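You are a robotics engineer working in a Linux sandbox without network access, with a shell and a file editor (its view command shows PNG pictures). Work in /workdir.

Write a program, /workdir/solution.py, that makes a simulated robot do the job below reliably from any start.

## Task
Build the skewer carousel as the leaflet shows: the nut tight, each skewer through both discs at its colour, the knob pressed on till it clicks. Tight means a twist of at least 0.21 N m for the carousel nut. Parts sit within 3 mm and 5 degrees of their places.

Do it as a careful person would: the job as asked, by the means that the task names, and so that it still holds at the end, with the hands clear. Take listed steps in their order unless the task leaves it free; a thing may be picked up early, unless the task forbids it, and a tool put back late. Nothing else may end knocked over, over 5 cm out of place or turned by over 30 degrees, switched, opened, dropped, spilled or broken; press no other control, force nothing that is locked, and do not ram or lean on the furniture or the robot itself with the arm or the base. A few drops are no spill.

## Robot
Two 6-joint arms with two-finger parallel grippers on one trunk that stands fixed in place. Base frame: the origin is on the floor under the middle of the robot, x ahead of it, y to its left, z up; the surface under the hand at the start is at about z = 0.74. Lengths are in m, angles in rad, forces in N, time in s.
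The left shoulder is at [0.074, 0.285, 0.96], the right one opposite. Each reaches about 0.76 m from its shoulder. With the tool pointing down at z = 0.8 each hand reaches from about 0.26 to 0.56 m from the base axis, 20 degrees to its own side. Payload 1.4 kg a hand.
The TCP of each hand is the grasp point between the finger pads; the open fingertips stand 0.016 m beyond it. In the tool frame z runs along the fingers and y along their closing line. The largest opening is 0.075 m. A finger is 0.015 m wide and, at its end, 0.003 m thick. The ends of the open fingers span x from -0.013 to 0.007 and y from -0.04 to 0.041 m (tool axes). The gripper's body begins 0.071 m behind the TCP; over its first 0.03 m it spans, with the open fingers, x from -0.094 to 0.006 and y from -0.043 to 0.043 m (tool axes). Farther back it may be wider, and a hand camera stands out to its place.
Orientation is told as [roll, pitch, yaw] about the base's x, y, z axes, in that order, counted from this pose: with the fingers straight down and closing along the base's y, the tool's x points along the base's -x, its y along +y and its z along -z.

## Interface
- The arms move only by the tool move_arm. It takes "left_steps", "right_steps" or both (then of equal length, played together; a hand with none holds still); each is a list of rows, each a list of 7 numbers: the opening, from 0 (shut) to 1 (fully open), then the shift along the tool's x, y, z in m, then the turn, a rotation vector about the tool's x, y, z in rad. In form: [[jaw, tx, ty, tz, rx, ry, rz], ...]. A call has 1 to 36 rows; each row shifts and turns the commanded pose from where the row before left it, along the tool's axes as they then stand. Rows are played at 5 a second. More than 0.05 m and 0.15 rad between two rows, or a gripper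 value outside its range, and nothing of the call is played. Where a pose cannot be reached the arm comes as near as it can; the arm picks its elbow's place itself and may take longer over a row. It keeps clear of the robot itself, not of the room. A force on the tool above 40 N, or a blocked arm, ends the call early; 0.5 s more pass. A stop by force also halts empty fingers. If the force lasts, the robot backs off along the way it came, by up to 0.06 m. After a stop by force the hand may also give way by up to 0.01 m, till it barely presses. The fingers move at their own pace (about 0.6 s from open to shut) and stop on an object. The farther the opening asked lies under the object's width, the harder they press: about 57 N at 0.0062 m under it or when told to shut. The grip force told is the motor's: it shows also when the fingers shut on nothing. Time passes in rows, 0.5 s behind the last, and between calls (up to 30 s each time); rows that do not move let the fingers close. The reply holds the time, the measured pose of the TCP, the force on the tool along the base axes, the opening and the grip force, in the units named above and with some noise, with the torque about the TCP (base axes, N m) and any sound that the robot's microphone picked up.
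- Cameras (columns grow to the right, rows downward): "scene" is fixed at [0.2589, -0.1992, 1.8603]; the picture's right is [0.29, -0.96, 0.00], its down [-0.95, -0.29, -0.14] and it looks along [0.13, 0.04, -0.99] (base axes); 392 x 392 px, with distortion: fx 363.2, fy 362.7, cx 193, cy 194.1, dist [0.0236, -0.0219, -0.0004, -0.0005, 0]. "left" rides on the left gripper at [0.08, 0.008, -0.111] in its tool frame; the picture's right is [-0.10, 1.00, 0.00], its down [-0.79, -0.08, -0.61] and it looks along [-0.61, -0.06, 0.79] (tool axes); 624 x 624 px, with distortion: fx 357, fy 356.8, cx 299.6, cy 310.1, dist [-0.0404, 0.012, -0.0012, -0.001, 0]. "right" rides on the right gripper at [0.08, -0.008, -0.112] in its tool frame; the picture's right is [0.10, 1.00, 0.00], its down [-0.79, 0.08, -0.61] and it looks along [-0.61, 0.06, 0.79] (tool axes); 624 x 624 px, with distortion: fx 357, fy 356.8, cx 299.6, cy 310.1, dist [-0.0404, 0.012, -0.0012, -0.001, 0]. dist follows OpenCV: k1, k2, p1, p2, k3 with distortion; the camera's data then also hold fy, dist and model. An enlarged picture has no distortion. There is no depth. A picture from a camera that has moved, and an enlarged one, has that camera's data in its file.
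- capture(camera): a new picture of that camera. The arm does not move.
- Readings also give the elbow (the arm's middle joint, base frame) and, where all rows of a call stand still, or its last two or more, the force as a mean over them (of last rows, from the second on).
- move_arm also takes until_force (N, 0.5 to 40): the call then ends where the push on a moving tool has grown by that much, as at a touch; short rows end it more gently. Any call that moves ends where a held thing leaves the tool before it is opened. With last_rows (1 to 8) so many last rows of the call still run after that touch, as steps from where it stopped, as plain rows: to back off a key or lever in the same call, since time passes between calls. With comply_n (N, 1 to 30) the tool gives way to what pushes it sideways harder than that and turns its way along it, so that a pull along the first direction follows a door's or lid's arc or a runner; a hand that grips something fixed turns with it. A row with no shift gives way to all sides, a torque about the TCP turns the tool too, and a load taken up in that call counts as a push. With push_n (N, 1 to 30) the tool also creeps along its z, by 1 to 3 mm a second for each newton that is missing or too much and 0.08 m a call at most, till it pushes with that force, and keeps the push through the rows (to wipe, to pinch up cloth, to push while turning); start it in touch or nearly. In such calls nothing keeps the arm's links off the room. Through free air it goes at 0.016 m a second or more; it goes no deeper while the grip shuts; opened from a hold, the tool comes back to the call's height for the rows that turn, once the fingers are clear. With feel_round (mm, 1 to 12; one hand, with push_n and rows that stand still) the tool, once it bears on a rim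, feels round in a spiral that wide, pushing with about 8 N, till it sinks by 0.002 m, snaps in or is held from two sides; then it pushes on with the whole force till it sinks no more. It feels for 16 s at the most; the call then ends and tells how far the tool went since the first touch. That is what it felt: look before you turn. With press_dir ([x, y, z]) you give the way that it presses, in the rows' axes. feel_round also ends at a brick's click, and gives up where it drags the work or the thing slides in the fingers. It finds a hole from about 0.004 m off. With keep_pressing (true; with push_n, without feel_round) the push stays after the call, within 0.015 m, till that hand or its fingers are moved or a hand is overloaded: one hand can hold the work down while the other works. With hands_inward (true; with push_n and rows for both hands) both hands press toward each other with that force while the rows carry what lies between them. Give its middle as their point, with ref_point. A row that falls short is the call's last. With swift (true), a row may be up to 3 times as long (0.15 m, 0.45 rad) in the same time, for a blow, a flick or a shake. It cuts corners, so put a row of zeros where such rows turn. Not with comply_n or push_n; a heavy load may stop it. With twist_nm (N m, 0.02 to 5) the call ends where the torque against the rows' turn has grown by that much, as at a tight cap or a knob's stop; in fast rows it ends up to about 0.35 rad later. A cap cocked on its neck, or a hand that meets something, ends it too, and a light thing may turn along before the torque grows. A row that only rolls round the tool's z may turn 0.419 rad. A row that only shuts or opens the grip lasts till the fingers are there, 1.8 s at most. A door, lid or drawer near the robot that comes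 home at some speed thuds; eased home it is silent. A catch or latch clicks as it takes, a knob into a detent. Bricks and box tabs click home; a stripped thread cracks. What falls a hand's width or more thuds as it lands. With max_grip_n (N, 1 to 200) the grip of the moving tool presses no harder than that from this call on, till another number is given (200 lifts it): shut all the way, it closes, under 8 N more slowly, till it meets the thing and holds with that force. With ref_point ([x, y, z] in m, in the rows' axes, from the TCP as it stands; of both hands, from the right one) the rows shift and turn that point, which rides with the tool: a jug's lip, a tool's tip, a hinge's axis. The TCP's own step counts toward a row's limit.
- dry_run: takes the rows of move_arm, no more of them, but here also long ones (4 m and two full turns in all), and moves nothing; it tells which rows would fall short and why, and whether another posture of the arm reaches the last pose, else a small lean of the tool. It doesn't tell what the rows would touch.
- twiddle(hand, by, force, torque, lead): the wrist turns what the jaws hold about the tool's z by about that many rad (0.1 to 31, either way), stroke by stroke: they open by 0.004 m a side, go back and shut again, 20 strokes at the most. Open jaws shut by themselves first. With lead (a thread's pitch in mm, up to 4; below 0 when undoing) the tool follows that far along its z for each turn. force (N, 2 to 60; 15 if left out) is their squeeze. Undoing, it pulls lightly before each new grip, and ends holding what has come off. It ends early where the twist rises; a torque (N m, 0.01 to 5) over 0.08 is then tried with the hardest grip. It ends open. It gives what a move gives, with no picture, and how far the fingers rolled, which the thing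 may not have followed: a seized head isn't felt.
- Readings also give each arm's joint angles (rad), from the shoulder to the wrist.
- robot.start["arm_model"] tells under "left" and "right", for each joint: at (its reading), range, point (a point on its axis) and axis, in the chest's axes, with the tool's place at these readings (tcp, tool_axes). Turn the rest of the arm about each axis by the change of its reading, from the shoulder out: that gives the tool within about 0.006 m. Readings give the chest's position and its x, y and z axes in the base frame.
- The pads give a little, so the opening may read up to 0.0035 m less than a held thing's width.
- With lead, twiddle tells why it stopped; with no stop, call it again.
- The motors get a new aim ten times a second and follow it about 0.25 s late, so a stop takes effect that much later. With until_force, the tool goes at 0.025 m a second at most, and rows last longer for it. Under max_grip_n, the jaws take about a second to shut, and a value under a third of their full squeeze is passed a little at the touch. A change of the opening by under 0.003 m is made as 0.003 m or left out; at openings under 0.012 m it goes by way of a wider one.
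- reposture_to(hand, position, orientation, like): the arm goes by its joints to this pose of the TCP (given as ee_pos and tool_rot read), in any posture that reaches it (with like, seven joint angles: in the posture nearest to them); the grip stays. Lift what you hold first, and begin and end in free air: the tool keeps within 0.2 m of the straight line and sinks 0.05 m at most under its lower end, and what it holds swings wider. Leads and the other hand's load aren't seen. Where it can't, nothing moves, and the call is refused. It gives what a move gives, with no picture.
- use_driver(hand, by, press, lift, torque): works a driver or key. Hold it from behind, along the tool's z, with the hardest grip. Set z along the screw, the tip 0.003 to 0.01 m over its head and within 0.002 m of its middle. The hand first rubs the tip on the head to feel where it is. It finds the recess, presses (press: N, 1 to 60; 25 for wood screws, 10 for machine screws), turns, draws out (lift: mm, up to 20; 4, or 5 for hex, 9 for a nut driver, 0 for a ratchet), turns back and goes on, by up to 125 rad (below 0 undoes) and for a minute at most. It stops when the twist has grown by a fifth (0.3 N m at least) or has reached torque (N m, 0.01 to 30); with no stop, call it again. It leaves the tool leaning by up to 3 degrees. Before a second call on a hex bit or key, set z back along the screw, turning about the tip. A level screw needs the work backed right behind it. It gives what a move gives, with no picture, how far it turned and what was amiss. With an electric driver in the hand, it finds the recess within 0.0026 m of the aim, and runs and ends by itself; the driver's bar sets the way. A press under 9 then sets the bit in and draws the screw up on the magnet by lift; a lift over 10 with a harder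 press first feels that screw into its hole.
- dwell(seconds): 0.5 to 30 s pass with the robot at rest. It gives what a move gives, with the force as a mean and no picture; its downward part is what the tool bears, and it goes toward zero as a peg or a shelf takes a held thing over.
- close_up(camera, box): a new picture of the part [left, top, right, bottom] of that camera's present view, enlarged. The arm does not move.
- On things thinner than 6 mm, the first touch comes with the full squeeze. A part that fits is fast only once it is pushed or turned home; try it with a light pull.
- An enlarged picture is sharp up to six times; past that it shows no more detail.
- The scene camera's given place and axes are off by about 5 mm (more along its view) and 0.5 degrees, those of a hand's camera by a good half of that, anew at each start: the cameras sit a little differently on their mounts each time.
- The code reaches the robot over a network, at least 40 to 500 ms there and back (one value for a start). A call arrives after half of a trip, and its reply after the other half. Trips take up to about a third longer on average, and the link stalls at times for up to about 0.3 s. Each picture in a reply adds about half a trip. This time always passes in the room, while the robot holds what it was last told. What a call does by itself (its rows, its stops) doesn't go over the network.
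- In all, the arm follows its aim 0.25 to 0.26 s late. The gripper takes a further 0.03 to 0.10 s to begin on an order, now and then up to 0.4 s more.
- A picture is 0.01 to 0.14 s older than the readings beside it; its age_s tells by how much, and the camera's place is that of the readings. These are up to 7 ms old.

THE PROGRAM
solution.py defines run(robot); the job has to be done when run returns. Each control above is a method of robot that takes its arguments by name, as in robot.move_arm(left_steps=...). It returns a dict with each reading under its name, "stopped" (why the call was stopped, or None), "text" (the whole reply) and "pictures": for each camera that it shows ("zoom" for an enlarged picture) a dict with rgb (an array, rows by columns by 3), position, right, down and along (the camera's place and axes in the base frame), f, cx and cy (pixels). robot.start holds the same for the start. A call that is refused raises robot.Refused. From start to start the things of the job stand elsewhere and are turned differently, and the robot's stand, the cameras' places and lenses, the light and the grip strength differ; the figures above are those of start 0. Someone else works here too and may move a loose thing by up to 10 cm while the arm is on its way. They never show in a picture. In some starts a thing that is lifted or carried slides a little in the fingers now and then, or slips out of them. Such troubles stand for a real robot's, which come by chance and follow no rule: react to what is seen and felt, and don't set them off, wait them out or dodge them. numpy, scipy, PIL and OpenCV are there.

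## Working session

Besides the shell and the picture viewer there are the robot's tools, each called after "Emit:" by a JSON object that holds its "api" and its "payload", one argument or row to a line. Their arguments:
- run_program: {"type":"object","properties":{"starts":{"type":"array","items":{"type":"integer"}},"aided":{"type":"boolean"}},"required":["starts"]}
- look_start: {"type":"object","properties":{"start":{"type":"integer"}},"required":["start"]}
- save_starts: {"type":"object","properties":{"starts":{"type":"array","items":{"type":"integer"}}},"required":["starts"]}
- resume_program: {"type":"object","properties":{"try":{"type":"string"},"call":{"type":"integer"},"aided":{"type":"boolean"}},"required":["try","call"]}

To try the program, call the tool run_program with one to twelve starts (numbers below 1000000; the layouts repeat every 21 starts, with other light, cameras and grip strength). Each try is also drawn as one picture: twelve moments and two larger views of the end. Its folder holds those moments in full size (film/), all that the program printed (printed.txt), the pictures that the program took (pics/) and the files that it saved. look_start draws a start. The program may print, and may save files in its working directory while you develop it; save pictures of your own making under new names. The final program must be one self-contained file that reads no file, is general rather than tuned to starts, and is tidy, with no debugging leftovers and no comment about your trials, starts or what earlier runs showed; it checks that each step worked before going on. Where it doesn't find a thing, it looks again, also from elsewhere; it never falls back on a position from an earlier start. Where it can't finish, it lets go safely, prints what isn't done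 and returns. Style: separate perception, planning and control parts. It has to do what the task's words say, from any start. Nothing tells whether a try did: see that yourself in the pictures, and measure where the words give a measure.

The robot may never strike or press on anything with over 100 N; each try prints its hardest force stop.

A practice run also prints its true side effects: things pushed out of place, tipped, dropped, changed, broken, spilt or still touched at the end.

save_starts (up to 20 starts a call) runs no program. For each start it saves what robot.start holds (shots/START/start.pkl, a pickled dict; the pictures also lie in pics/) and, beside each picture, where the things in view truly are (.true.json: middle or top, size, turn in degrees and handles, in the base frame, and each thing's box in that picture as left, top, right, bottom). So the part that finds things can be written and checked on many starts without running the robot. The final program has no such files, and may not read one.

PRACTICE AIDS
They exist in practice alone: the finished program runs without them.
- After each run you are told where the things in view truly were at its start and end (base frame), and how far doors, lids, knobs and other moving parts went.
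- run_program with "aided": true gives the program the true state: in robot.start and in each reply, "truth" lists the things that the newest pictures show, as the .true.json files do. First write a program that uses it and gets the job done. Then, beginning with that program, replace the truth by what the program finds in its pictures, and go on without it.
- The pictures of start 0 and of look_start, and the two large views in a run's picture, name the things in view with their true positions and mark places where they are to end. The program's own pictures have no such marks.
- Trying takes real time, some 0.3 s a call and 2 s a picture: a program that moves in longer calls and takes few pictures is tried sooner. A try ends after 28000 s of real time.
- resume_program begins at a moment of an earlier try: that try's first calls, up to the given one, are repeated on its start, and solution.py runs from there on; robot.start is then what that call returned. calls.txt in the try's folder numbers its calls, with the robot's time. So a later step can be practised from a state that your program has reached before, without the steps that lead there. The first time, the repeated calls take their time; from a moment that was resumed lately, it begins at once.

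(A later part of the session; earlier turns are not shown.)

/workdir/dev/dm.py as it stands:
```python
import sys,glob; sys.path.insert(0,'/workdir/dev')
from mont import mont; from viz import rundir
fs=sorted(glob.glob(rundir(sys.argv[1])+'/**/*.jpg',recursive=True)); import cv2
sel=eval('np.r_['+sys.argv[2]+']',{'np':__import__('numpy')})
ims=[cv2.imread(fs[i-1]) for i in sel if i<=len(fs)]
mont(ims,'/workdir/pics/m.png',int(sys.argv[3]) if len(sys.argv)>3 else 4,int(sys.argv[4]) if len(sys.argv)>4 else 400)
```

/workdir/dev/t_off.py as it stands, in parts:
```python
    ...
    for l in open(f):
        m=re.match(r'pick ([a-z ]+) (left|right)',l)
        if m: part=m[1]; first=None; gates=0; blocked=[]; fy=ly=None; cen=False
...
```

```bash
cd /workdir; cat src/h_plan.py
```

```text
# ======================================================================================
# Planning: room for the hand, viewpoints, grasps and routes
# ======================================================================================

HOVER = 60 * MM
RETREAT = shift(z=-45 * MM)


def jaw_room(part):
    """The opening with which the fingers pass a part."""
    return 2 * part.band[0] + 14 * MM


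def grasps(part, by_stem=False):
    """Tool poses, in the part's frame, that have its axis across the pads; and what each shallow one costs."""
    _, bottom, top = part.stem if by_stem else part.band
    poses, costs = [], []
    for lean in np.arange(-60 if part.flat else -175, 61 if part.flat else 181, 5) * DEG:
        sine, cosine = math.sin(lean), math.cos(lean)
        drop = 5 * MM * abs(cosine) + max(4.5 * MM * sine, -9 * MM * sine)
        for rise in (0, 2.5 * MM, 5 * MM):
            depth = min(top - bottom - 2.2 * MM - drop, 12 * MM) - rise
            if depth > 0.5 * MM:
                T = tool_pose((top - depth if cosine > -0.01 else bottom + depth) * UP, 0, lean) @ pose(p=-PAD)
                poses += [pose(rot_z(yaw * DEG)) @ T for yaw in range(0, 360, 10)]
                costs += [rise / (3 * MM)] * 36
    return np.array(poses), np.array(costs)


def raised(poses, lifts):
    """Each pose at each of these heights above itself, along a new axis."""
    return np.array([shift(z=lift) for lift in lifts]) @ np.asarray(poses)[..., None, :, :]


def backed(poses, lifts):
    """The same, but square to the closing line, so that the open fingers stay beside what is between them."""
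    closing = np.asarray(poses)[..., :3, 1]
    run = raised(poses, np.zeros(len(lifts)))
    run[..., :3, 3] += unit(UP - closing * closing[..., 2:])[..., None, :] * np.array(lifts)[:, None]
    return run


def hand_points(poses, opening):
    """Points that fill the hand at these poses, and the room that each of them needs."""
    centres, radii = hand_balls(opening)
    need = radii + np.interp(-centres[:, 2], [-0.01, 0.02, 0.07], [1 * MM, 3 * MM, 6 * MM])
    return centres @ np.swapaxes(poses[..., :3, :3], -1, -2) + poses[..., None, :3, 3], need


def cheapest(bounds, exact, batch=40):
    """Index and cost of the cheapest choice, or None; exact(indices) is asked only where the bounds leave hope."""
    order = np.argsort(bounds)[:np.isfinite(bounds).sum()]
    choice, least = None, np.inf
    for first in range(0, len(order), batch):
        indices = order[first:first + batch]
        if bounds[indices[0]] > least - 0.5:
            break
        costs = exact(indices)
        if costs.min() < least:
            choice, least = indices[costs.argmin()], costs.min()
    return choice, least


class Gate:
    """A height at which a part has to find a hole or the stud, and the step in which to feel for the way."""

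    OFFSETS = np.array([(0, 0), (0, 0), (1, 0), (-1, 0), (0, 1), (0, -1), (1, 1), (-1, 1), (-1, -1), (1, -1),
                        (2, 0), (-2, 0)])

    def __init__(self, height, step):
        self.height, self.step = height, step

    def correction(self, hold, offset):
        """The error of the hold that one of the offsets stands for. A long part swings about the pads."""
        closing, pad = hold[1, :3], apply(inverse(hold), PAD)
        aside = self.step * offset @ [np.cross(closing, UP), closing]
        return pose(p=aside) if norm(pad) < 0.07 else pose(turn_onto(-pad, aside - pad), pad) @ pose(p=-pad)


class Destination:
    """Where a part is to go: down the z axis of a place on the foot.

    home: how low it goes there. deep: how low the hand has to bring it at the least. lean: how the fingers
    had best lean there. seen: the place as the carrying hand last saw it; None until the part is brought
    over it, and again once it has been looked for there in vain.
    """

    def __init__(self, part, foot, place=np.eye(4)):
        self.part, self.foot, self.place, self.seen = part, foot, place, None
        if part in SKEWERS:
            self.gates = [Gate(UPPER_HOLES, 2 * MM), Gate(LOWER_HOLES, 3 * MM)]
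            self.deep, self.lean = part.seat + 6 * MM, 30 * DEG
        elif part.square:
            self.gates = [Gate(STUD_TOP, 2.5 * MM)]
            self.deep = max(part.seat, 0.141 - part.shape.height)
            self.lean = (50 if part.seat < LOWER_HOLES else 38) * DEG
        else:
            self.gates = [Gate(STUD_TOP, 1.2 * MM)]
            self.deep, self.lean = max(part.seat, THREAD_TOP), 25 * DEG
        self.entry, self.home = self.gates[0].height, THREAD_TOP if part is NUT else part.seat
        self.hover = self.entry + 22 * MM
        self.detail = apply(place, ring(0.02, self.entry, 4)) if part in SKEWERS else FOOT.detail

    def tool(self, hold, height, yaw=0.0):
        """The tool pose that has the held part at this height over the place."""
        return self.seen @ upright(height * UP, yaw) @ inverse(hold)

    def height(self, T):
        """How high over the place a part at this pose is."""
        return difference(self.seen, T)[2]

    def runs(self, tools):
        """The tool poses that put the part in, for each grasp and each turn of the part."""
        goals = self.foot.T @ self.place @ self.part.turns
        run = raised(goals @ tools[:, None], (self.deep, self.entry + 4 * MM, self.hover))
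        return np.concatenate([run, run[..., :1, :, :] @ RETREAT], -3)

    def costs(self, runs):
        """How badly the fingers lean in each run; infinite where the camera would not see a skewer's point."""
        tool = runs[..., 0, :, :]
        off = np.abs(np.arctan2(-tool[..., 2, 0], -tool[..., 2, 2]) - self.lean)
        return np.where((off > 32 * DEG) & (self.part in SKEWERS), np.inf, off / (12 * DEG))


def skewer_place(hole, lower_yaw):
    """The line through one of the eight upper holes and its mate in a lower disc that is turned a little."""
    upper = rot_z(hole * QUARTER / 2) @ [HOLE_CIRCLE, 0, UPPER_HOLES]
    lower = rot_z(hole * QUARTER / 2 + lower_yaw) @ [HOLE_CIRCLE, 0, LOWER_HOLES]
    return pose(turn_onto(UP, upper - lower), upper) @ shift(z=-UPPER_HOLES)


def handy_spot(world, foot, bases):
    """Where to slide the foot so that both arms can work on it; None if it is as well where it stands."""
    here = foot.T[:3, 3]
    steps = np.array([(x, y, 0) for x in np.arange(-0.26, 0.08, 0.01) for y in np.arange(-0.16, 0.16, 0.01)])
    corners = np.vstack([apply(T, body.corners) for body, T in world.fixtures] + [here - [0.05, 0, 0]])
    steps = steps[here[0] + steps[:, 0] >= max(0.35, corners[:, 0].min() + 0.05)]

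    def cost(spots):
        far = norm(spots[..., None, :2] - bases[:, :2], axis=-1)
        return np.maximum(far - 0.45, 0).sum(-1) + 0.1 * norm(spots - here, axis=-1)

    def passable(indices):
        ways = np.linspace(0, 1, 9)[:, None] * steps[indices, None]
        room = world.distance(here + ways[:, :, None] + ring(FOOT.shape.radius, 4 * MM, 36), skip=foot).min(-1)
        costs = 100 * cost(here + steps[indices]) + 50 * np.maximum(0.02 - room[:, 1:], 0).mean(1)
        return np.where(room.min(1) >= np.minimum(room[:, 0] - MM, 8 * MM), costs, np.inf)

    choice, least = cheapest(100 * cost(here + steps), passable)
    return upright(here + steps[choice], yaw_of(foot.T)) if least < 100 * (cost(here) - 0.025) else None


def free_spots(world, part):
    """Upright poses, on a board or on the table between them, at which the part has room."""
    radius, found = part.shape.radius, []
    near = min([apply(T, body.corners)[:, 0].min() for body, T in world.fixtures], default=0.3) + radius
    grid = np.array([(x, y, 0) for x in np.arange(near, 0.56, 0.025) for y in np.arange(-0.45, 0.5, 0.025)])
    footprint = np.vstack([ring(r, BOARD - 4 * MM, 16) for r in (0.5 * radius, radius + 0.01)])
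    below = world.distance(grid[:, None] + footprint)
    for level, even in ((BOARD, below.max(1) < 0), (TABLE, below.min(1) > 0)):
        spots = grid[even] + level * UP
        found += [upright(spot) for spot in spots[world.distance(spots + 0.01 * UP, fixtures=False) > radius + 0.015]]
    return found


class Planner:
    """Plans for one arm among the things of the map. misses: tool poses at which a grasp has failed."""

    TRAVEL_ROOM = 12 * MM

    def __init__(self, world, side):
        self.world, self.calibration = world, world.calibrations[side]
        self.linkage = self.calibration.linkage
        self.outward = np.sign(self.linkage.base[1])
        self.solids, self.misses = [], []
        self.least_margin, self.least_room, self.stand_front = 0.07, 0.0, 0.173

    def beside(self, solids):
        """This planner, minding these solids too."""
        other = copy.copy(self)
        other.solids = solids
        return other

    def lenient(self):
        """This planner without its reserves, for a plan that is already under way."""
        other = copy.copy(self)
        other.least_margin, other.least_room, other.stand_front = 0.01, -1.5 * MM, 0.16
        return other

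    def from_robot(self, X):
        """Distance of points from the robot's stand, its mast and the bases of both arms."""
        stand = corner_distance(X[..., 0] - self.stand_front, X[..., 2] - 0.865)
        base = np.hypot(X[..., 0] - self.linkage.base[0], np.abs(X[..., 1]) - abs(self.linkage.base[1]))
        return np.min([stand, norm(X[..., :2], axis=-1) - 0.1, corner_distance(base - 0.065, X[..., 2] - 1.0)], 0)

    def room(self, q, opening, load=None):
        """For each set of joint angles, the room that hand, forearm and load have beyond what they need."""
        T, joints, _ = self.linkage.frames(q)
        X, need = hand_points(T, opening)
        if load is not None:
            X = np.concatenate([X, load @ np.swapaxes(T[:, :3, :3], 1, 2) + T[:, None, :3, 3]], 1)
            need = np.r_[need, np.zeros(len(load))]
        room = (self.from_robot(X) - need).min(1)
        arm = np.array([[0, 0, 1], [0, 1, 0], [0.2, 0.8, 0], [0.4, 0.6, 0], [0.7, 0.3, 0]]) @ joints[:, 2:5]
        X, need = np.concatenate([X, arm], 1), np.r_[need, np.full(5, 0.05)]
        room = np.minimum(room, (X[..., 2] - self.world.floor - need).min(1))
        for body, P in self.world.bodies() + self.solids:
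            near = (gap(T, P) < 0.42) & (room > -0.02)
            if near.any():
                room[near] = np.minimum(room[near], (body.distance(apply(inverse(P), X[near])) - need).min(1))
        return room - self.least_room

    def strain(self, runs):
        """Cost of how near each run of poses takes the joints to their ends; infinite beyond them."""
        q = self.linkage.joints(runs)
        margin = self.linkage.margin(q).min(-1)
        cost = np.maximum(0, 1 - margin / 0.35) ** 2 * 2 + 0.25 * (q[..., 0, 4:] ** 2).sum(-1)
        return np.where(margin > self.least_margin, cost, np.inf)

    def crowding(self, runs, opening):
        """Cost of how near each run of poses takes the hand to things; infinite where it would touch."""
        cost = np.zeros(len(runs))
        for q in np.swapaxes(self.linkage.joints(runs), 0, 1):
            live = np.isfinite(cost)
            if live.any():
                room = self.room(q[live], opening)
                cost[live] += np.where(room > 0, np.maximum(0, 1 - room / (5 * MM)), np.inf) / runs.shape[1]
        return 2 * cost

    def costs(self, runs, opening):
        cost = self.strain(runs)
        live = np.isfinite(cost)
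        cost[live] += self.crowding(runs[live], opening)
        return cost

    def best(self, cost, runs, opening):
        """Index of the cheapest run, and its cost; None where there is none."""
        cost = cost + self.strain(runs)
        return cheapest(cost, lambda k: cost[k] + self.crowding(runs[k], opening))

    def rest(self):
        return self.linkage.tool([self.outward * 1.35, -0.15, 1.75, 1.45, 0, 0])

    def outlooks(self, attempt):
        """Poses from which the camera sees the arm's half of the work area; others at each attempt."""
        aside = (0, -0.25, 0.2)[attempt % 3]
        return [tool_pose(self.linkage.base * [1, 1, 0] + rot_z(self.outward * (swing + aside)) @ [far, 0, high],
                          self.outward * (0.6 * swing - aside), lean * DEG)
                for swing, far, high, lean in ((0.3, 0.25, 1.03, 5), (0.2, 0.34, 1.08, 25),
                                               (-0.5, 0.36, 1.08, 25), (-0.6, 0.3, 1.03, 5))]

    def viewpoint(self, target, bearing, opening, distance=0.21):
        """A pose from which the camera sees a point, turned by about bearing from the arm's own direction."""
        grid = np.array(list(itertools.product(bearing + np.arange(-2, 3) * 15 * DEG, np.arange(5, 40, 10) * DEG,
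                                               np.array([14, 22]) * DEG, distance + np.arange(8) * 0.03)))
        poses, costs = [], []
        for yaw, lean, aside, far in grid:
            T = tool_pose((0, 0, 0), heading(target - self.linkage.base) + yaw, lean)
            T[:3, 3] = target - apply(T @ self.calibration.lens, far * np.array([0, -math.sin(aside), math.cos(aside)]))
            poses.append(T)
            costs.append(abs(yaw - bearing) / (12 * DEG) + abs(lean - 20 * DEG) / (25 * DEG) + far / 0.05)
        poses = np.array(poses)
        eyes = (poses @ self.calibration.lens)[:, :3, 3]
        sights = target + (eyes - target)[:, None] * np.linspace(0.3, 1, 25)[:, None]
        blocked = self.world.distance(sights).min(1) < 8 * MM
        choice, cost = self.best(np.array(costs) + 4 * blocked, raised(poses, (0, -self.TRAVEL_ROOM)), opening)
        return (None if choice is None else poses[choice]), cost

    def placings(self, destination, tools, exact=True):
        """Costs of putting a part in its place, for each grasp and each turn of the part."""
        runs = destination.runs(tools)
        return destination.costs(runs) + (self.costs(runs, jaw_room(destination.part)) if exact else self.strain(runs))

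    def onward(self, destination, tools, exact):
        """For each grasp, the least cost of going on to the destination, if there is one."""
        return 0.0 if destination is None else self.placings(destination, tools, exact).min(1)

    def pick(self, thing, destination=None):
        """The best grasp by which a thing can be taken and then put in its place, and its cost.
        A thing that the map has a little inside of what it rests on is taken to be higher."""
        points = apply(thing.T, thing.part.points)
        sunk = -min((points[:, 2] - TABLE).min(), self.world.distance(points, skip=thing).min())
        tools, cost = grasps(thing.part)
        racked = thing.part in SKEWERS and tilt_of(thing.T) < 0.2
        runs = backed(shift(z=0 if racked else np.clip(sunk, 0, 8 * MM)) @ thing.T @ tools, (0, 0.012, 0.025, HOVER))
        cost = cost + self.strain(runs) + 8 * runs[:, 0, 2, 1] ** 2
        for T in self.misses:
            cost += 2 * (gap(runs[:, 0], T) < 0.03) * (np.abs(runs[:, 0, :3, 1] @ T[:3, 1]) > math.cos(25 * DEG))
        tools, runs, cost = (array[np.isfinite(cost)] for array in (tools, runs, cost))

        def total(indices):
            costs = cost[indices] + self.crowding(runs[indices], jaw_room(thing.part))
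            live = np.isfinite(costs)
            costs[live] += self.onward(destination, tools[indices[live]], True)
            return costs

        choice, least = cheapest(cost + self.onward(destination, tools, False), total, 16)
        return (None if choice is None else tools[choice]), least

    def release_height(self, destination, hold):
        """How low the held part can be brought."""
        heights = np.r_[np.arange(destination.deep, destination.part.seat, -2 * MM), destination.part.seat]
        poses = raised(destination.tool(hold, 0), heights)
        free = np.isfinite(self.costs(np.stack([poses, poses @ RETREAT], 1), jaw_room(destination.part)))
        return heights[max(0, np.argmin(np.r_[free, False]) - 1)]

    def setting_down(self, part, hold, origin):
        """A tool pose that has the held part back where it came from, or else upright on a free spot."""
        spots = np.array([origin] + free_spots(self.world, part))
        turns = np.array([pose(rot_z(yaw * DEG)) for yaw in range(0, 360, 15)])
        tools = (spots[:, None] @ turns).reshape(-1, 4, 4) @ inverse(hold)
        cost = 5 + 20 * np.maximum(part.shape.radius + 0.06 - self.world.distance(spots[:, :3, 3], fixtures=False), 0)
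        cost = np.repeat(np.r_[0, cost[1:]], len(turns))
        choice, _ = self.best(cost, backed(tools, (0, 0.02, HOVER)), jaw_room(part))
        return None if choice is None else tools[choice]

    def hauling(self, foot, goal, opening):
        """A grasp on the foot's shaft by which it can be slid to the goal, and its cost."""
        grid = list(itertools.product(np.arange(0.09, 0.175, 0.01), range(4), np.arange(25, 61, 5) * DEG))
        tools = np.array([tool_pose(z * UP, k * QUARTER, lean) @ pose(p=-PAD * [1, 0, 0.3]) for z, k, lean in grid])
        runs = np.stack([tools, tools @ RETREAT], 1)
        cost = np.array(grid)[:, 0] / 0.02 + self.costs(goal @ runs, opening)
        choice, cost = self.best(cost, foot.T @ runs, opening)
        return (None if choice is None else tools[choice]), cost

    def sweep(self, nut):
        """The grasp from which a nut at this pose can be turned far clockwise; how far, and the cost."""
        tools, shallow = grasps(NUT)
        tools = tools[shallow == 0]
        runs = np.concatenate([raised(nut @ tools, (0, THREAD_TOP - NUT.seat)), (nut @ tools @ RETREAT)[:, None]], 1)
        lean = np.arctan2(-tools[:, 2, 0], -tools[:, 2, 2])
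        cost = (self.costs(runs, jaw_room(NUT)) + np.abs(lean - 20 * DEG) / (15 * DEG)).reshape(-1, 36)
        steps = np.arange(17)
        means = np.cumsum([np.roll(cost, k, 1).ravel() for k in steps], 0) / (steps[:, None] + 1)
        totals = (means + 100 / np.maximum(steps[:, None], 1))[4:]
        count, choice = np.unravel_index(totals.argmin(), totals.shape)
        return tools[choice], (count + 4) * 10 * DEG, totals.min()

    def pressing(self, top):
        """A tool pose, given from that of a thing's top, in which the shut fingertips bear on it; and its cost."""
        grid = np.array(list(itertools.product(np.arange(0, 360, 15), (0, 10, 20, 30)))) * DEG
        tools = np.array([tool_pose((0, 0, 0), yaw, lean) @ pose(p=-FINGERTIPS) for yaw, lean in grid])
        choice, cost = self.best(grid[:, 1] / (20 * DEG), raised(top @ tools, (7 * MM, 30 * MM)), 0.0)
        return (None if choice is None else tools[choice]), cost

    def meeting(self, giver, part, hold, destination):
        """How to take a part over from the other arm, given its planner: that arm's pose and this one's grasp.
        Without a destination the part is taken by its stem."""
        opening, back = jaw_room(part), np.array([shift(z=-d) for d in (0, 0.02, HOVER)])
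        tools, cost = grasps(part, by_stem=destination is None)
        solids = [block for width in [opening] + part.widths for block in hand_blocks(width)] + WRIST_AND_CAMERA
        for batch in np.array_split(np.arange(len(tools)), 20):
            X, need = hand_points(hold @ tools[batch], opening)
            room = np.min([(solid.distance(X) - need).min(1) for solid in solids], 0)
            cost[batch] += np.where(room > 0, 2 * np.maximum(0, 1 - room / (8 * MM)), np.inf)
        if destination is None:
            cost += 10 * tools[:, 2, 2] ** 2
        live = np.flatnonzero(np.isfinite(cost))
        order = live[np.argsort(cost[live] + self.onward(destination, tools[live], False))[:120]]
        tools, cost = tools[order], cost[order] + self.onward(destination, tools[order], True)
        offers = np.array([tool_pose(p, -giver.outward * yaw * DEG, lean * DEG) @ pose(rot_z(roll * DEG))
                           for p in itertools.product((0.3, 0.38), (-0.05, 0.05), (1.02, 1.09))
                           for yaw in range(0, 101, 20) for lean in range(30, 121, 15) for roll in range(-90, 91, 30)])
        effort = giver.strain(offers[:, None] @ back)
        offers, effort = offers[np.isfinite(effort)], effort[np.isfinite(effort)]
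        runs = ((offers @ hold)[:, None] @ tools).reshape(-1, 1, 4, 4) @ back
        bounds = (effort[:, None] + cost).ravel() + self.strain(runs)

        def total(k):
            offer = offers[k[0] // len(tools)]
            arm = arm_solids(giver.linkage, giver.linkage.joints(offer), opening)
            return (bounds[k] + self.beside(arm).crowding(runs[k], opening)
                    + giver.crowding((offer @ back)[None], opening))

        choice, _ = cheapest(np.where(bounds < bounds.min(initial=np.inf) + 4, bounds, np.inf), total, 1)
        return (None, None) if choice is None else (offers[choice // len(tools)], tools[choice % len(tools)])

    def leg(self, a, b, step=0.012):
        """Joint angles from a to b, so dense that no point of the hand moves by much more than step."""
        reach = np.array([0.55, 0.55, 0.4, 0.25, 0.2, 0.12])
        return np.linspace(a, b, 2 + int(norm((b - a) * reach) / step))

    def waypoints(self, start, goal):
        """Poses above and behind both ends of a route, and near the arm's base."""
        found, base = [], self.linkage.base * [1, 1, 0]
        for T in self.linkage.tool(np.array([start, goal])):
            out = unit((T[:3, 3] - base) * [1, 1, 0])
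            found += [pose(p=up * UP - back * out) @ T for up, back in ((0.04, 0), (0.1, 0), (0.03, 0.07), (0.1, 0.1))]
            found.append(T @ shift(z=-0.06))
            lean = np.clip(tilt_of(T @ pose(FINGERS_DOWN)), 20 * DEG, 50 * DEG)
            found += [tool_pose(base + far * out + high * UP, heading(out), lean)
                      for far, high in ((0.27, 0.93), (0.3, 1.02), (0.42, 1.0), (0.33, 1.1))]
        q = self.linkage.joints(np.array(found))
        return q[self.linkage.margin(q) > self.least_margin]

    def route(self, start, goal, opening, load=None):
        """Joint angles to pass on a free way from start to goal, with as much room as can be had; or None."""
        nodes = np.vstack([start, goal, self.waypoints(start, goal)])
        ways = (self.shortest_way(nodes, opening, load, share * self.TRAVEL_ROOM) for share in (1, 0.55, 0.2))
        return next((way for way in ways if way is not None), None)

    def shortest_way(self, nodes, opening, load, wish):
        """The nodes to pass from the first to the second; the room on the way grows from the ends to the wish."""
        room = np.minimum(self.room(nodes, opening, load) - 1 * MM, wish)
        lengths = 0.3 * norm(nodes[:, None] - nodes, axis=2) + 0.05
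        cramped = np.r_[False, False, room[2:] < room[:2].max()]
        lengths[cramped], lengths[:, cramped] = 0, 0
        free = set()
        while True:
            before = dijkstra(lengths, indices=1, return_predecessors=True)[1]
            if before[0] < 0:
                return None
            way = [0]
            while way[-1] != 1:
                way.append(before[way[-1]])
            for a, b in zip(way, way[1:]):
                if (a, b) not in free:
                    leg = self.leg(nodes[a], nodes[b])
                    rise = np.arange(len(leg)) * wish / 8
                    need = np.minimum(wish, np.minimum(room[a] + rise, room[b] + rise[::-1]))
                    if (self.room(leg, opening, load) < need).any():
                        lengths[a, b] = lengths[b, a] = 0
                        break
                    free.add((a, b))
            else:
                return nodes[way]
```

```bash
cd /workdir; ls runs/068_start35/dbg | tail -30 | tr '\n' ' '; python3 dev/dm.py 068_start35 100:108 4 380; cat src/g_eyes.py
```

```text
100.pkl 101.jpg 101.pkl 102.jpg 103.jpg 104.jpg 105.jpg 105.pkl 106.jpg 106.pkl 107.jpg 107.pkl 108.jpg 109.jpg 110.jpg 111.jpg 111.pkl 112.jpg 112.pkl 113.jpg 113.pkl 114.jpg 115.jpg 116.jpg 117.jpg 117.pkl 118.jpg 118.pkl 119.jpg 119.pkl 

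# ======================================================================================
# Perception: looking at things with the hands' cameras
# ======================================================================================

class Eyes:
    """Takes pictures and keeps the map up to date from them."""

    CLEAR, SEEN, CONFIRMED = 0.55, 0.42, 0.35

    def __init__(self, robot, world):
        self.robot, self.world = robot, world

    def picture(self, hand, points=None, slack=0.0):
        """An enlarged picture of these points (base frame), or of the camera's whole view."""
        view = hand.calibration.view
        low, high = np.zeros(2), view.size
        if points is not None:
            X = apply(inverse(hand.camera), points)
            pixels = view.project(np.vstack([X + aside for aside in ring(slack, 0, 4)]))
            low, high = np.clip([pixels.min(0), pixels.max(0)], 0, view.size)
            width = np.clip((high - low).max() + 16, view.size[0] / 6, view.size.min())
            low = np.clip((low + high - width) / 2, 0, view.size - width)
            high = low + width
        reply = self.robot.close_up(camera=hand.side, box=[int(v) for v in (*low, *high)])
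        picture = Picture(reply['pictures']['zoom'], hand.calibration.gain)
        picture.truth = reply.get('truth', [])  # DEBUG
        picture.side, picture.sense, picture.opening = hand.side, hand.sense, hand.reading('finger_gap')
        picture.q = hand.linkage.joints(picture.camera @ inverse(hand.calibration.mount))
        picture.load = [] if hand.load is None else [(hand.load.shape, hand.hold)]
        picture.partner = hand.partner.solids()
        return picture

    def glance(self, hand):
        """A picture of the camera's whole view, with the hand and its load masked."""
        picture = self.picture(hand)
        covers = [block.corners for block in hand_blocks(picture.opening)]
        covers += [] if hand.load is None else [apply(hand.hold, hand.load.points)]
        for corners in covers:
            pixels = picture.project(apply(inverse(hand.calibration.lens), corners)).clip(-3000, 3000)
            cv2.fillConvexPoly(picture.clear, cv2.convexHull(np.int32(pixels)), 0)
        picture.clear = cv2.erode(picture.clear, np.ones((17, 17)), borderType=cv2.BORDER_CONSTANT, borderValue=0)
        return picture

    def camera(self, picture):
        return self.world.calibrations[picture.side].camera(picture.q, picture.sense)[0]

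    def screens(self, picture, shape, T, skip=None):
        """What may stand between the camera and a shape at pose T (camera frame)."""
        tool, back = inverse(self.world.calibrations[picture.side].lens), inverse(self.camera(picture))
        found = [(block, tool) for block in hand_blocks(picture.opening)]
        found += [(load, tool @ hold) for load, hold in picture.load if load is not shape]
        sight = apply(T, UP * shape.height / 2)
        for body, P in self.world.bodies(skip) + picture.partner:
            if isinstance(body, Block):
                found += [(body, back @ P)] * bool(apply(P, body.corners)[:, 2].max() > BOARD + 0.01)
                continue
            middle = apply(back @ P, body.middle)
            nearest = sight * np.clip(middle @ sight / (sight @ sight), 0, 1)
            if norm(middle - nearest) < sum(math.hypot(s.radius, s.height / 2) for s in (shape, body.shape)):
                found.append((body.shape, back @ P))
        return found

    def fits(self, pictures, shape, poses, slack, information, skip=None, tries=3):
        """Fits of a shape near these poses (base frame), best first.
        With much slack, or where a wide shape fits poorly, it is also tried nearer, farther and tilted."""
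        guesses = inverse(self.camera(pictures[0])) @ np.array(poses)
        screens = self.screens(pictures[0], shape, guesses[0], skip)
        fits = search_shape(pictures, shape, guesses, slack, information, screens, tries)
        if slack > 30 * MM or (shape.radius > 0.05 and fits[0].score < self.CLEAR):
            guesses = [pose(p=farther * T[:3, 3]) @ T @ pose(turn(tilt)) for T in guesses
                       for farther in (0, -0.05, 0.05, -0.1, 0.1) for tilt in (0 * UP, *ring(5 * DEG, 0, 4))]
            fits += search_shape(pictures, shape, guesses, slack, information, screens, tries + 6)
        return sorted(fits, key=lambda fit: -fit.merit)

    def share(self, picture, material, X):
        """How much of these points (camera frame) has the material's hue."""
        sample = self.world.calibrations[picture.side].view.tones(1.0).reshape(-1, 3)[::7]
        return materials(picture.tones_at(X), sample)[material].mean()

    def check_fingers(self, hand):
        """Finds where the camera sits from the hand's own fingers."""
        shape = finger_shape(hand.reading('finger_gap'))
        picture = self.picture(hand, apply(hand.pose, np.vstack(shape.lines)))
        fit = search_shape([picture], shape, [inverse(hand.calibration.lens)], 8 * MM, spread(4 * MM, 0.4 * DEG))[0]
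        if fit.score > self.SEEN:
            self.world.learn_seat(hand.side, fit)
            self.world.solve()

    def note(self, thing, picture, fit):
        thing.sightings.append(Sighting(picture, fit, thing.shape))
        self.world.solve()

    def pictures_of(self, hand, part, T, slack, detail):
        pictures = [self.picture(hand, apply(T, part.points), slack)]
        return pictures + ([self.picture(hand, apply(T, detail), slack / 2)] if len(detail) else [])

    def look(self, hand, thing, slack=6 * MM, detail=()):
        """Looks at a thing, and closer at the points of detail; tells whether it is where the map has it.
        The farther off it seems, the clearer it has to be."""
        part = thing.part
        pictures = self.pictures_of(hand, part, thing.T, slack, detail)
        fit = self.fits(pictures, thing.shape, [thing.T], slack, spread(10 * MM, 3 * DEG, 5 * DEG), thing, 2)[0]
        miss = norm(apply(self.camera(pictures[0]) @ fit.T, part.middle) - apply(thing.T, part.middle))
        debug(self, pictures, thing.shape, fit, 'look ' + part.name, difference(thing.T, self.camera(pictures[0]) @ fit.T))  # DEBUG
        there = fit.score > np.interp(miss, [6 * MM, 15 * MM], [self.CONFIRMED, self.CLEAR])
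        if part in SKEWERS:
            head = apply(fit.T, part.flesh)
            there &= part is max(SKEWERS, key=lambda kind: self.share(pictures[0], kind.material, head))
        if there:
            self.note(thing, pictures[0], fit)
        return there

    def look_at_load(self, hand):
        """Finds how the held part sits in the fingers; tells whether it was seen."""
        part, lens = hand.load, hand.calibration.lens

        def swivels(T, degrees):
            return [inverse(lens) @ pose(rot_y(a * DEG), PAD) @ pose(p=-PAD) @ lens @ T for a in degrees]

        guess = inverse(lens) @ hand.hold
        pictures = self.pictures_of(hand, part, hand.pose @ hand.hold, 5 * MM, part.detail)
        screens = self.screens(pictures[0], part.shape, guess)
        at_pads = carry(inverse(hand.hold) @ pose(p=PAD))
        firm = at_pads.T @ np.diag(np.array([1.2 * MM, 0.6 * MM, 1.2 * MM, DEG, 2 * DEG, DEG]) ** -2) @ at_pads
        fit = fit_shape(pictures, part.shape, guess, firm, screens, (20, 12, 6, 3))
        slid = search_shape(pictures, part.shape, swivels(guess, (0, 4, -4, 9, -9, 16, -16, 25, -25)), 10 * MM,
                            firm / 5, screens, 4)[0]
        fit = slid if slid.score > fit.score + 0.06 else fit
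        if part.point is not None:
            starts = swivels(fit.T, np.arange(-7, 7.1, 0.5))
            scores = [fit_shape(pictures[1:], part.point, T, spread(0.6 * MM, 0.3 * DEG), screens, (8, 4)).score
                      for T in starts]
            if max(scores) > 0.3:
                fit = fit_shape(pictures, part.shape, starts[np.argmax(scores)], firm, screens, (6, 3))
            print('   tip %.2f at %.1f' % (max(scores), np.argmax(scores) / 2 - 7))  # DEBUG
        debug(self, pictures, part.shape, fit, ('slid ' if fit is slid else 'load ') + part.name, difference(hand.hold, lens @ fit.T))  # DEBUG
        if fit.score > self.CONFIRMED:
            hand.hold = lens @ fit.T
        return fit.score > self.CONFIRMED

    def look_at_rider(self, hand, foot, part, place, rise):
        """The pose on the foot of a part that should be at a place or up to rise above it; None if unseen."""
        T, shape = self.world.as_seen(foot) @ place, part.shown
        points = part.points[part.points[:, 2] > shape.height - 0.065]
        picture = self.picture(hand, np.vstack([apply(P, points) for P in (T, shift(z=rise) @ T)]), 3 * MM)
        T = inverse(self.camera(picture)) @ T
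        screens = [s for s in self.screens(picture, shape, T @ shift(z=rise / 2)) if s[0] is not part.shape]
        information = spread([0.7 * MM, 0.7 * MM, 3 * MM], DEG, 3 * DEG)
        fit = max((fit_shape([picture], shape, T @ shift(z=z), information, screens, (16, 10, 6, 3))
                   for z in np.arange(0, rise + MM, 2.5 * MM)), key=lambda f: f.merit)
        debug(self, [picture], shape, fit, 'rider ' + part.name, difference(T, fit.T))  # DEBUG
        return place @ inverse(T) @ fit.T if fit.score > self.CONFIRMED else None

    def recognise(self, picture, thing, poses, slack):
        """Fits of a thing's round edges near any of these poses, best first and no two alike."""
        tilt = 4 * DEG if len(poses) == 1 else 12 * DEG
        found = []
        for fit in self.fits([picture], thing.shape.plain(), poses, slack, spread(10 * MM, tilt), thing,
                             min(24, 1 + len(poses))):
            if all(gap(fit.T, other.T) > 4 * MM or fit.T[:3, 2] @ other.T[:3, 2] < 0.99 for other in found):
                found.append(fit)
        return found

    def turned(self, thing, views):
        """Fits of the thing's whole shape, given (picture, fit of its round edges) for some views."""
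        shape, marks = thing.shape, thing.shape.marks()
        views = [(picture, fit.T, self.screens(picture, shape, fit.T, thing)) for picture, fit in views]

        def match(yaw):
            return sum(fit_shape([picture], marks, T @ pose(rot_z(yaw)), spread(0.3 * MM, 0.3 * DEG, 1.5 * DEG),
                                 screens, (5,)).score for picture, T, screens in views)

        def redness(yaw):
            rings = ring(HOLE_CIRCLE + 7 * MM, 4.4 * MM + (BLACK_DISC.seat if thing.part is FOOT else 0), 4)
            return sum(self.share(picture, 'red', apply(T @ pose(rot_z(yaw)), rings)) for picture, T, _ in views)

        yaw = max(np.arange(-45, 45, 3) * DEG, key=match) if thing.part.square else 0.0
        if any(part is BLACK_DISC for part, _ in thing.bodies()):
            yaw = max((yaw, wrap(yaw + QUARTER / 2, QUARTER)), key=redness)
        return [fit_shape([picture], shape, T @ pose(rot_z(yaw)), spread(10 * MM, 3 * DEG), screens, (6, 4, 3))
                for picture, T, screens in views]

    def believable(self, thing, views):
        """Whether the fits show a thing of the right hue that rests on something and is not yet in the map."""
        part = thing.part
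        poses = [self.camera(picture) @ fit.T for picture, fit in views]
        lowest = np.mean([apply(T, part.points)[:, 2].min() for T in poses])
        hue = 1.0 if part.material in ('black', 'steel') else np.mean(
            [self.share(picture, part.material, apply(fit.T, part.flesh)) for picture, fit in views])
        print('   believe low %.0f hue %.2f apart %.1f %.1f' % ((lowest - TABLE) / MM, hue, gap(*poses) / MM, math.acos(min(1, poses[0][:3, 2] @ poses[1][:3, 2])) / DEG))  # DEBUG
        core = apply(poses[0], part.core)
        return (min(fit.score for _, fit in views) > self.SEEN and hue > 0.25
                and TABLE - 0.015 < lowest < self.world.level(core) + 0.035
                and self.world.distance(core, fixtures=False) > 2 * MM)
```

View /workdir/pics/m.png

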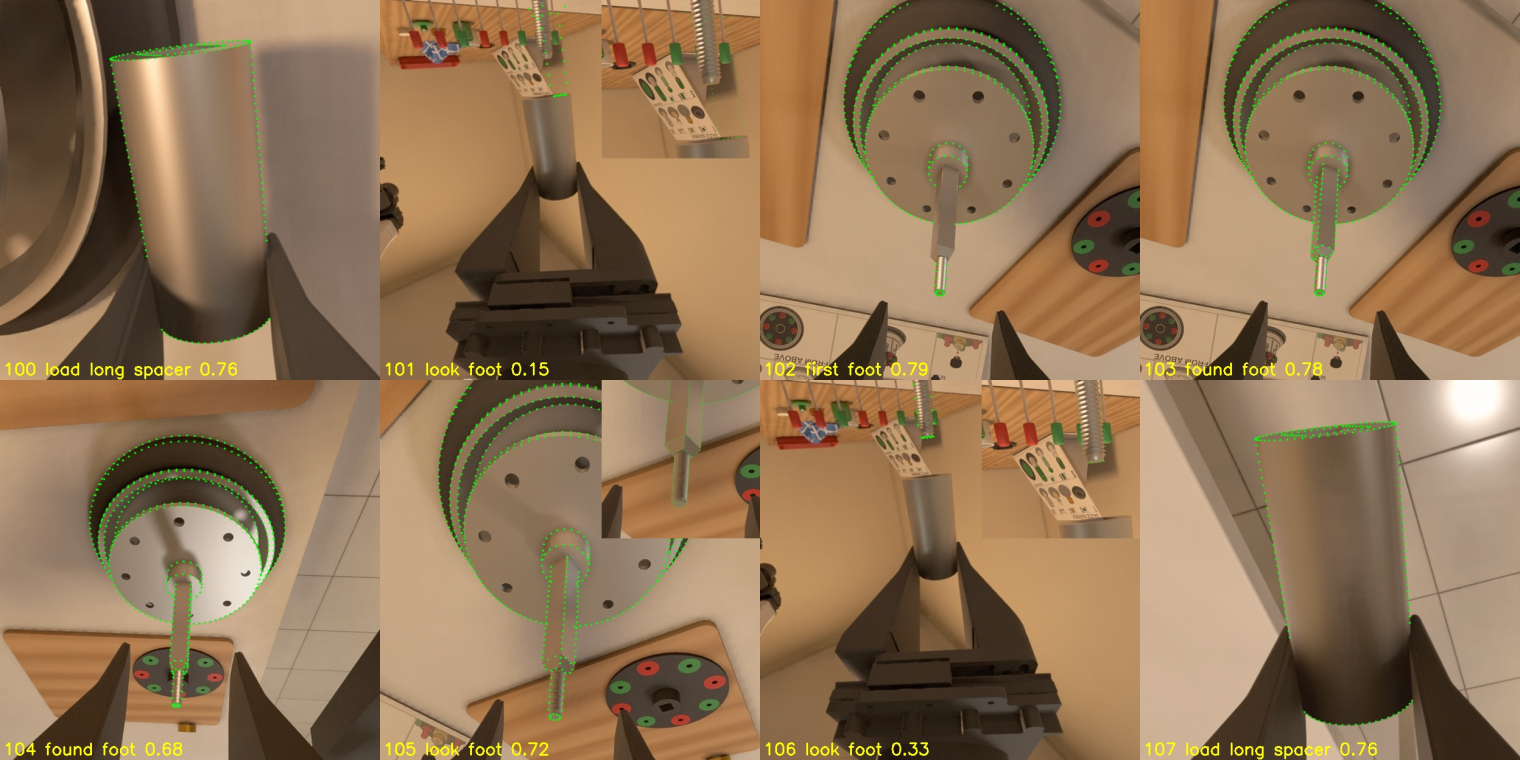

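```bash
cd /workdir; awk '/FORCED DROP silver/{f=1} f' runs/068_start44/log.txt | grep -av "wriggle\|travel off" | cut -c1-190 | head -130
```

```text
FORCED DROP silver disc share 0.62 at [442.7  92.8 962.9]
   HEARD thud at call 295 t=659
Trouble at "put the silver disc on": FORCED: the held thing left the tool
   at call 296 travel < put_in < put < install < attempt
  [88 c310 l] first silver disc 0.75 tilt 15.4 err [-3.9  6.  -1.7] yaw 6.2 true tilt 15
   pairs silver disc 15 0.75 0.72
   believe low -2 hue 1.00 apart 0.9 0.5
  [89 c312 l] found silver disc 0.74 tilt 15.4 err [-3.9  6.  -1.7] yaw -0.2 true tilt 15
  [90 c312 l] found silver disc 0.73 tilt 15.4 err [-4.7  6.4 -1.6] yaw -0.0 true tilt 15
  [91 c314 l] look silver disc 0.76 tilt 15.5 err [-4.6  6.5 -2.5] yaw -0.0 true tilt 15 change [ 0.   0.2 -0.9] [0.  0.1 0.1]
pick silver disc left direct  cost 0.3 lean 50 at [475.   94.6 756.5] tilt 15
  [92 c316 l] look silver disc 0.78 tilt 15.3 err [-4.4  6.3 -2.5] yaw 0.2 true tilt 15 change [ 0.2  0.  -0.6] [ 0.  -0.1  0.3]
  [93 c318 l] look silver disc 0.80 tilt 15.2 err [-4.4  5.6 -2.8] yaw 0.2 true tilt 15 change [ 0.1 -0.6 -0.6] [ 0.1 -0.2  0.2]
    c320 l sink off [ 0.6  0.6 -0.2] rot 0.3 F [1.1 0.2 0.4] Mz -0.03 gap 46.0
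    c321 l shut off [ 0.2  0.6 -0.5] rot 0.4 F [ 0.2 -0.2  1.2] Mz -0.01 gap 30.9
  [94 c323 l] load silver disc 0.79 tilt 16.0 err [-4.3  5.9 -2. ] yaw 0.1 true tilt 16 change [ 1.2 -0.4  1. ] [ 0.  -0.2 -0.1]
  [95 c326 l] look foot 0.76 tilt 0.1 err [-4.5  6.7  1.4] yaw -1.4 true tilt 0 change [-0.6  1.1  1.4] [-0.1  0.  -0.5]
  [96 c327 l] load silver disc 0.74 tilt 1.7 err [-2.9  6.1  0.1] yaw -0.5 true tilt 2 change [ 0.1 -0.2  0. ] [ 0.  -0.  -0.1]
    c328 l sink off [-0.5  1.2 -0.7] rot 0.4 F [ 2.6 -1.7 -0.9] Mz 0.05 gap 30.9
    c332 l gate off [ 0.1 -0.1  0.6] rot 0.2 F [ 1.8 -0.8 -0.8] Mz 0.01 gap 30.9
    c333 l sink off [-1.1  0.9 -1.3] rot 0.1 F [0.9 0.4 0.2] Mz -0.01 gap 30.9
    c334 l sink off [0.4 0.2 0.6] rot 0.5 F [-2.6  0.5  1.8] Mz 0.01 gap 30.9
    c334 l gate off [0.4 0.2 0.6] rot 0.5 F [-2.6  0.5  1.8] Mz 0.01 gap 30.9
    c335 l sink off [ 2.5 -2.4 14.1] rot 1.0 F [-2.6  0.7  7. ] Mz 0.01 gap 30.9 STOP
    c336 l sink off [ 3.  -2.1 13.6] rot 1.4 F [-6.   2.1  4. ] Mz 0.11 gap 30.9 STOP
BLOCKED at 153.7
    c342 l sink off [ 2.4  0.1 10.1] rot 1.0 F [-3.2  0.7 -2.1] Mz 0.09 gap 30.9 STOP
    c343 l sink off [ 2.1 -0.2 10. ] rot 0.7 F [-1.1  0.3 -0.9] Mz 0.11 gap 30.9 STOP
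BLOCKED at 150.1
    c369 l sink off [ 0.8 -0.4  8.6] rot 0.5 F [-1.2 -0.3 -1.7] Mz 0.13 gap 30.9 STOP
    c370 l sink off [ 0.8 -0.4  8.2] rot 0.5 F [-3.6  1.7  2.4] Mz 0.14 gap 30.9 STOP
BLOCKED at 148.2
    c396 l sink off [0.8 0.4 7.4] rot 0.8 F [-4.1  0.4  3.5] Mz 0.23 gap 30.9 STOP
    c397 l sink off [1.3 1.2 7.5] rot 0.9 F [-5.4  1.4  2.4] Mz 0.22 gap 30.9 STOP
BLOCKED at 147.5
  [97 c399 l] slid silver disc 0.72 tilt 9.8 err [-2.9  4.9 -0.7] yaw 6.7 true tilt 9 change [-4.2  1.   0.6] [ 3.3  9.2 -0.5]
    c400 l sink off [ -2.    0.1 -13.4] rot 7.4 F [-1.2  1.3 -1.8] Mz 0.10 gap 30.9 STOP
    c401 l sink off [ -2.3  -0.2 -11.9] rot 6.4 F [-0.8  1.  -1.8] Mz 0.00 gap 30.9 STOP
    c402 l sink off [ -2.7  -0.  -10.4] rot 4.8 F [ 0.   0.9 -1.9] Mz -0.01 gap 30.9 STOP
    c403 l sink off [ -3.2  -0.2 -10.1] rot 3.5 F [ 0.1  0.5 -2.6] Mz -0.06 gap 30.9 STOP
    c407 l gate off [-0.3  0.9  0. ] rot 0.4 F [-2.3  0.6  1.5] Mz -0.07 gap 30.9
    c408 l sink off [-0.8  2.5 16.4] rot 0.8 F [-0.5 -0.2 -1.2] Mz 0.03 gap 30.9 STOP
    c409 l sink off [-0.3  1.9 14.8] rot 0.7 F [-1.2  0.6  1.1] Mz 0.02 gap 30.9 STOP
    c410 l sink off [ 0.3  0.1 13.6] rot 0.8 F [-3.6 -0.6  2.5] Mz 0.04 gap 30.9 STOP
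    c411 l sink off [ 0.3  0.1 10.2] rot 0.4 F [-3.1 -0.2  0.2] Mz 0.14 gap 30.9 STOP
    c412 l sink off [ 0.1 -0.1 10. ] rot 0.4 F [-3.  -0.5 -0.4] Mz 0.16 gap 30.9 STOP
BLOCKED at 150.0
    c438 l sink off [1.  0.3 8.6] rot 0.8 F [-4.2 -1.4  2.6] Mz 0.20 gap 30.9 STOP
    c439 l sink off [1.4 0.3 8.5] rot 0.8 F [-6.   0.5  2.4] Mz 0.22 gap 30.9 STOP
BLOCKED at 148.5
    c465 l sink off [2.5 0.7 7.4] rot 1.4 F [-5.5  1.   4.2] Mz 0.05 gap 30.9 STOP
    c466 l sink off [ 2.  -0.4  7.2] rot 0.9 F [-5.6  2.1  1.8] Mz 0.10 gap 30.9 STOP
BLOCKED at 147.2
    c492 l sink off [1.4 0.5 6.4] rot 1.3 F [-7.5  1.3  4.2] Mz 0.20 gap 30.7 STOP
    c493 l sink off [1.2 0.1 6.3] rot 0.9 F [-8.8 -0.5  2.8] Mz 0.29 gap 30.7 STOP
  [98 c494 l] slid silver disc 0.38 tilt 12.2 err [-4.7  7.4  1.4] yaw 11.0 true tilt 10 change [-8.   4.4  4.3] [ 4.1 12.2  1.2]
RESULT silver disc ok calls 160 swing 22.6 e [-0.6  1.3  0. ] -4.5
    c495 l sink off [-5.1  3.1 28.1] rot 11.3 F [-0.9 -2.8 -1. ] Mz 0.22 gap 30.7 STOP
    c496 l sink off [-4.8  3.  28.3] rot 9.8 F [-3.7 -0.2  0.3] Mz 0.14 gap 30.7 STOP
release at 150.9 planned 121.0 seat 48.0
    c521 l sink off [ 2.1  3.8 28.1] rot 2.3 F [-1.9 -1.7 -1.3] Mz 0.34 gap 30.2 STOP
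    c522 l sink off [ 2.1  4.  28.2] rot 2.9 F [-3.   0.3 -0.9] Mz -0.06 gap 30.2 STOP
release at 148.8 planned 121.0 seat 48.0
  [99 c523 l] slid silver disc 0.46 tilt 8.9 err [-3.3  6.2  1.6] yaw 23.9 true tilt 7 change [-8.9  1.9  2.3] [ 4.3 10.1  0.3]
    c548 l sink off [ 0.1  3.3 29.3] rot 2.3 F [-0.2 -0.1 -0.8] Mz -0.25 gap 29.6 STOP
    c549 l sink off [-0.2  3.1 28.9] rot 1.9 F [ 1.1  0.2 -2.5] Mz -0.08 gap 29.6 STOP
release at 149.6 planned 121.0 seat 48.0
    c574 l sink off [ 0.4  3.5 27.5] rot 2.1 F [-0.3  0.4 -2. ] Mz -0.20 gap 29.6 STOP
    c575 l sink off [ 0.2  3.5 27.4] rot 2.0 F [ 0.1 -1.  -1.5] Mz 0.00 gap 29.6 STOP
release at 148.0 planned 121.0 seat 48.0
  [100 c576 l] slid silver disc 0.49 tilt 6.3 err [0.5 4.7 2. ] yaw 30.2 true tilt 5 change [-4.2 -0.5  1.6] [ 1.7  6.8 -2.5]
Trouble at "put the silver disc on": out of reach
   at call 577 slide < sink < lower < lower < put_in < put < install < attempt
  [101 c581 l] load silver disc 0.81 tilt 4.5 err [-3.4  4.9  0.1] yaw 29.3 true tilt 4 change [-2.1  3.2 -1.4] [ 0.9  1.6 -1.6]
Trouble at "put the silver disc on": no free route
   at call 582 travel < put_down < hand_over < make_ready < install < attempt
  [102 c586 l] load silver disc 0.79 tilt 4.6 err [-4.5  4.5  0.1] yaw 29.1 true tilt 4 change [ 0.3 -0.1 -0.1] [-0.3 -0.8 -0. ]
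Trouble at "put the silver disc on": no free route
   at call 586 travel < put_down < attempt
  [103 c590 l] load silver disc 0.79 tilt 4.5 err [-4.4  4.   0.7] yaw 28.7 true tilt 4 change [ 0.2 -0.  -0. ] [-0.2 -0.5 -0. ]
Trouble at "put the silver disc on": no free route
   at call 590 travel < put_down < hand_over < make_ready < install < attempt
  [104 c594 l] load silver disc 0.79 tilt 4.5 err [-5.   3.6  0.8] yaw 28.4 true tilt 4 change [ 0.1 -0.1 -0. ] [-0.2 -0.5  0. ]
Trouble at "put the silver disc on": no free route
   at call 594 travel < put_down < attempt
    c597 l lift off [-0.1 -0.3 -3.3] rot 0.3 F [ 3.1 -2.2 -8. ] Mz 0.34 gap 29.6
    c598 l lift off [-1.  -1.  -6.5] rot 1.8 F [  6.9  -4.2 -15. ] Mz 0.50 gap 29.6
   HEARD thud at call 600 t=1002
Trouble at "put the silver disc on": out of reach
   at call 600 slide < glide < leave < lift < come_free < recover < attempt
Not done: put the silver disc on; put the long spacer on; put the black disc on; put the brass collar on; put the nut on; tighten the nut; find the holes; put red skewer 1 in; put red skewer
```

```bash
cd /workdir; grep -ah "^pick" runs/0[5-6]*/log.txt | sed -E 's/cost [0-9.]+ //; s/ at .*tilt/ tilt/; s/ (left|right) / /' | sort | uniq -c | awk '{printf "%s | ", $0} END {print ""}' | tr -s ' ' | fold -w 3000
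```

```text
 3 pick black disc direct lean 35 tilt 0 | 9 pick black disc direct lean 40 tilt 0 | 13 pick black disc direct lean 40 tilt 1 | 1 pick black disc direct lean 40 tilt 2 | 3 pick brass collar direct lean 35 tilt 1 | 1 pick brass collar direct lean 40 tilt 0 | 11 pick brass collar direct lean 40 tilt 1 | 1 pick brass collar direct lean 40 tilt 14 | 3 pick brass collar direct lean 40 tilt 17 | 1 pick brass collar direct lean 40 tilt 19 | 3 pick brass collar direct lean 40 tilt 22 | 1 pick brass collar direct lean 40 tilt 26 | 1 pick brass collar direct lean 65 tilt 90 | 9 pick drip pan direct lean 50 tilt 0 | 40 pick drip pan direct lean 50 tilt 1 | 2 pick drip pan direct lean 50 tilt 2 | 1 pick drip pan direct lean 50 tilt 4 | 1 pick drip pan direct lean 55 tilt 1 | 1 pick green skewer HANDOVER LENIENT lean 105 tilt 89 | 11 pick green skewer direct lean 30 tilt 1 | 28 pick green skewer direct lean 30 tilt 2 | 1 pick green skewer direct lean 30 tilt 3 | 1 pick green skewer direct lean 35 tilt 1 | 2 pick green skewer direct lean 35 tilt 2 | 4 pick green skewer direct lean 40 tilt 1 | 2 pick green skewer direct lean 45 tilt 1 | 2 pick knob direct lean 25 tilt 0 | 5 pick knob direct lean 25 tilt 1 | 1 pick knob direct lean 25 tilt 2 | 3 pick knob direct lean 30 tilt 1 | 1 pick long spacer direct lean 130 tilt 90 | 2 pick long spacer direct lean 40 tilt 0 | 24 pick long spacer direct lean 40 tilt 1 | 1 pick long spacer direct LENIENT lean -100 tilt 90 | 1 pick nut direct lean 25 tilt 1 | 5 pick nut direct lean 25 tilt 2 | 1 pick nut direct lean 25 tilt 3 | 3 pick nut direct lean 30 tilt 2 | 1 pick nut direct lean 35 tilt 2 | 4 pick nut direct lean 40 tilt 1 | 2 pick nut direct lean 40 tilt 2 | 3 pick nut direct lean 45 tilt 1 | 1 pick nut direct lean 50 tilt 91 | 1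 pick red skewer HANDOVER lean 115 tilt 124 | 1 pick red skewer HANDOVER lean 125 tilt 124 | 13 pick red skewer direct lean 30 tilt 1 | 35 pick red skewer direct lean 30 tilt 2 | 3 pick red skewer direct lean 35 tilt 1 | 1 pick red skewer direct lean 35 tilt 2 | 5 pick red skewer direct lean 40 tilt 1 | 2 pick red skewer direct lean 45 tilt 1 | 1 pick red skewer direct lean 45 tilt 2 | 1 pick red skewer direct LENIENT lean 85 tilt 87 | 2 pick short spacer direct lean 45 tilt 1 | 1 pick short spacer direct lean 50 tilt 0 | 17 pick short spacer direct lean 50 tilt 1 | 2 pick short spacer direct lean 50 tilt 22 | 3 pick short spacer direct lean 50 tilt 23 | 1 pick short spacer direct lean 50 tilt 26 | 14 pick silver disc direct lean 50 tilt 0 | 14 pick silver disc direct lean 50 tilt 1 | 1 pick silver disc direct lean 50 tilt 15 | 1 pick silver disc direct lean 50 tilt 17 | 
```

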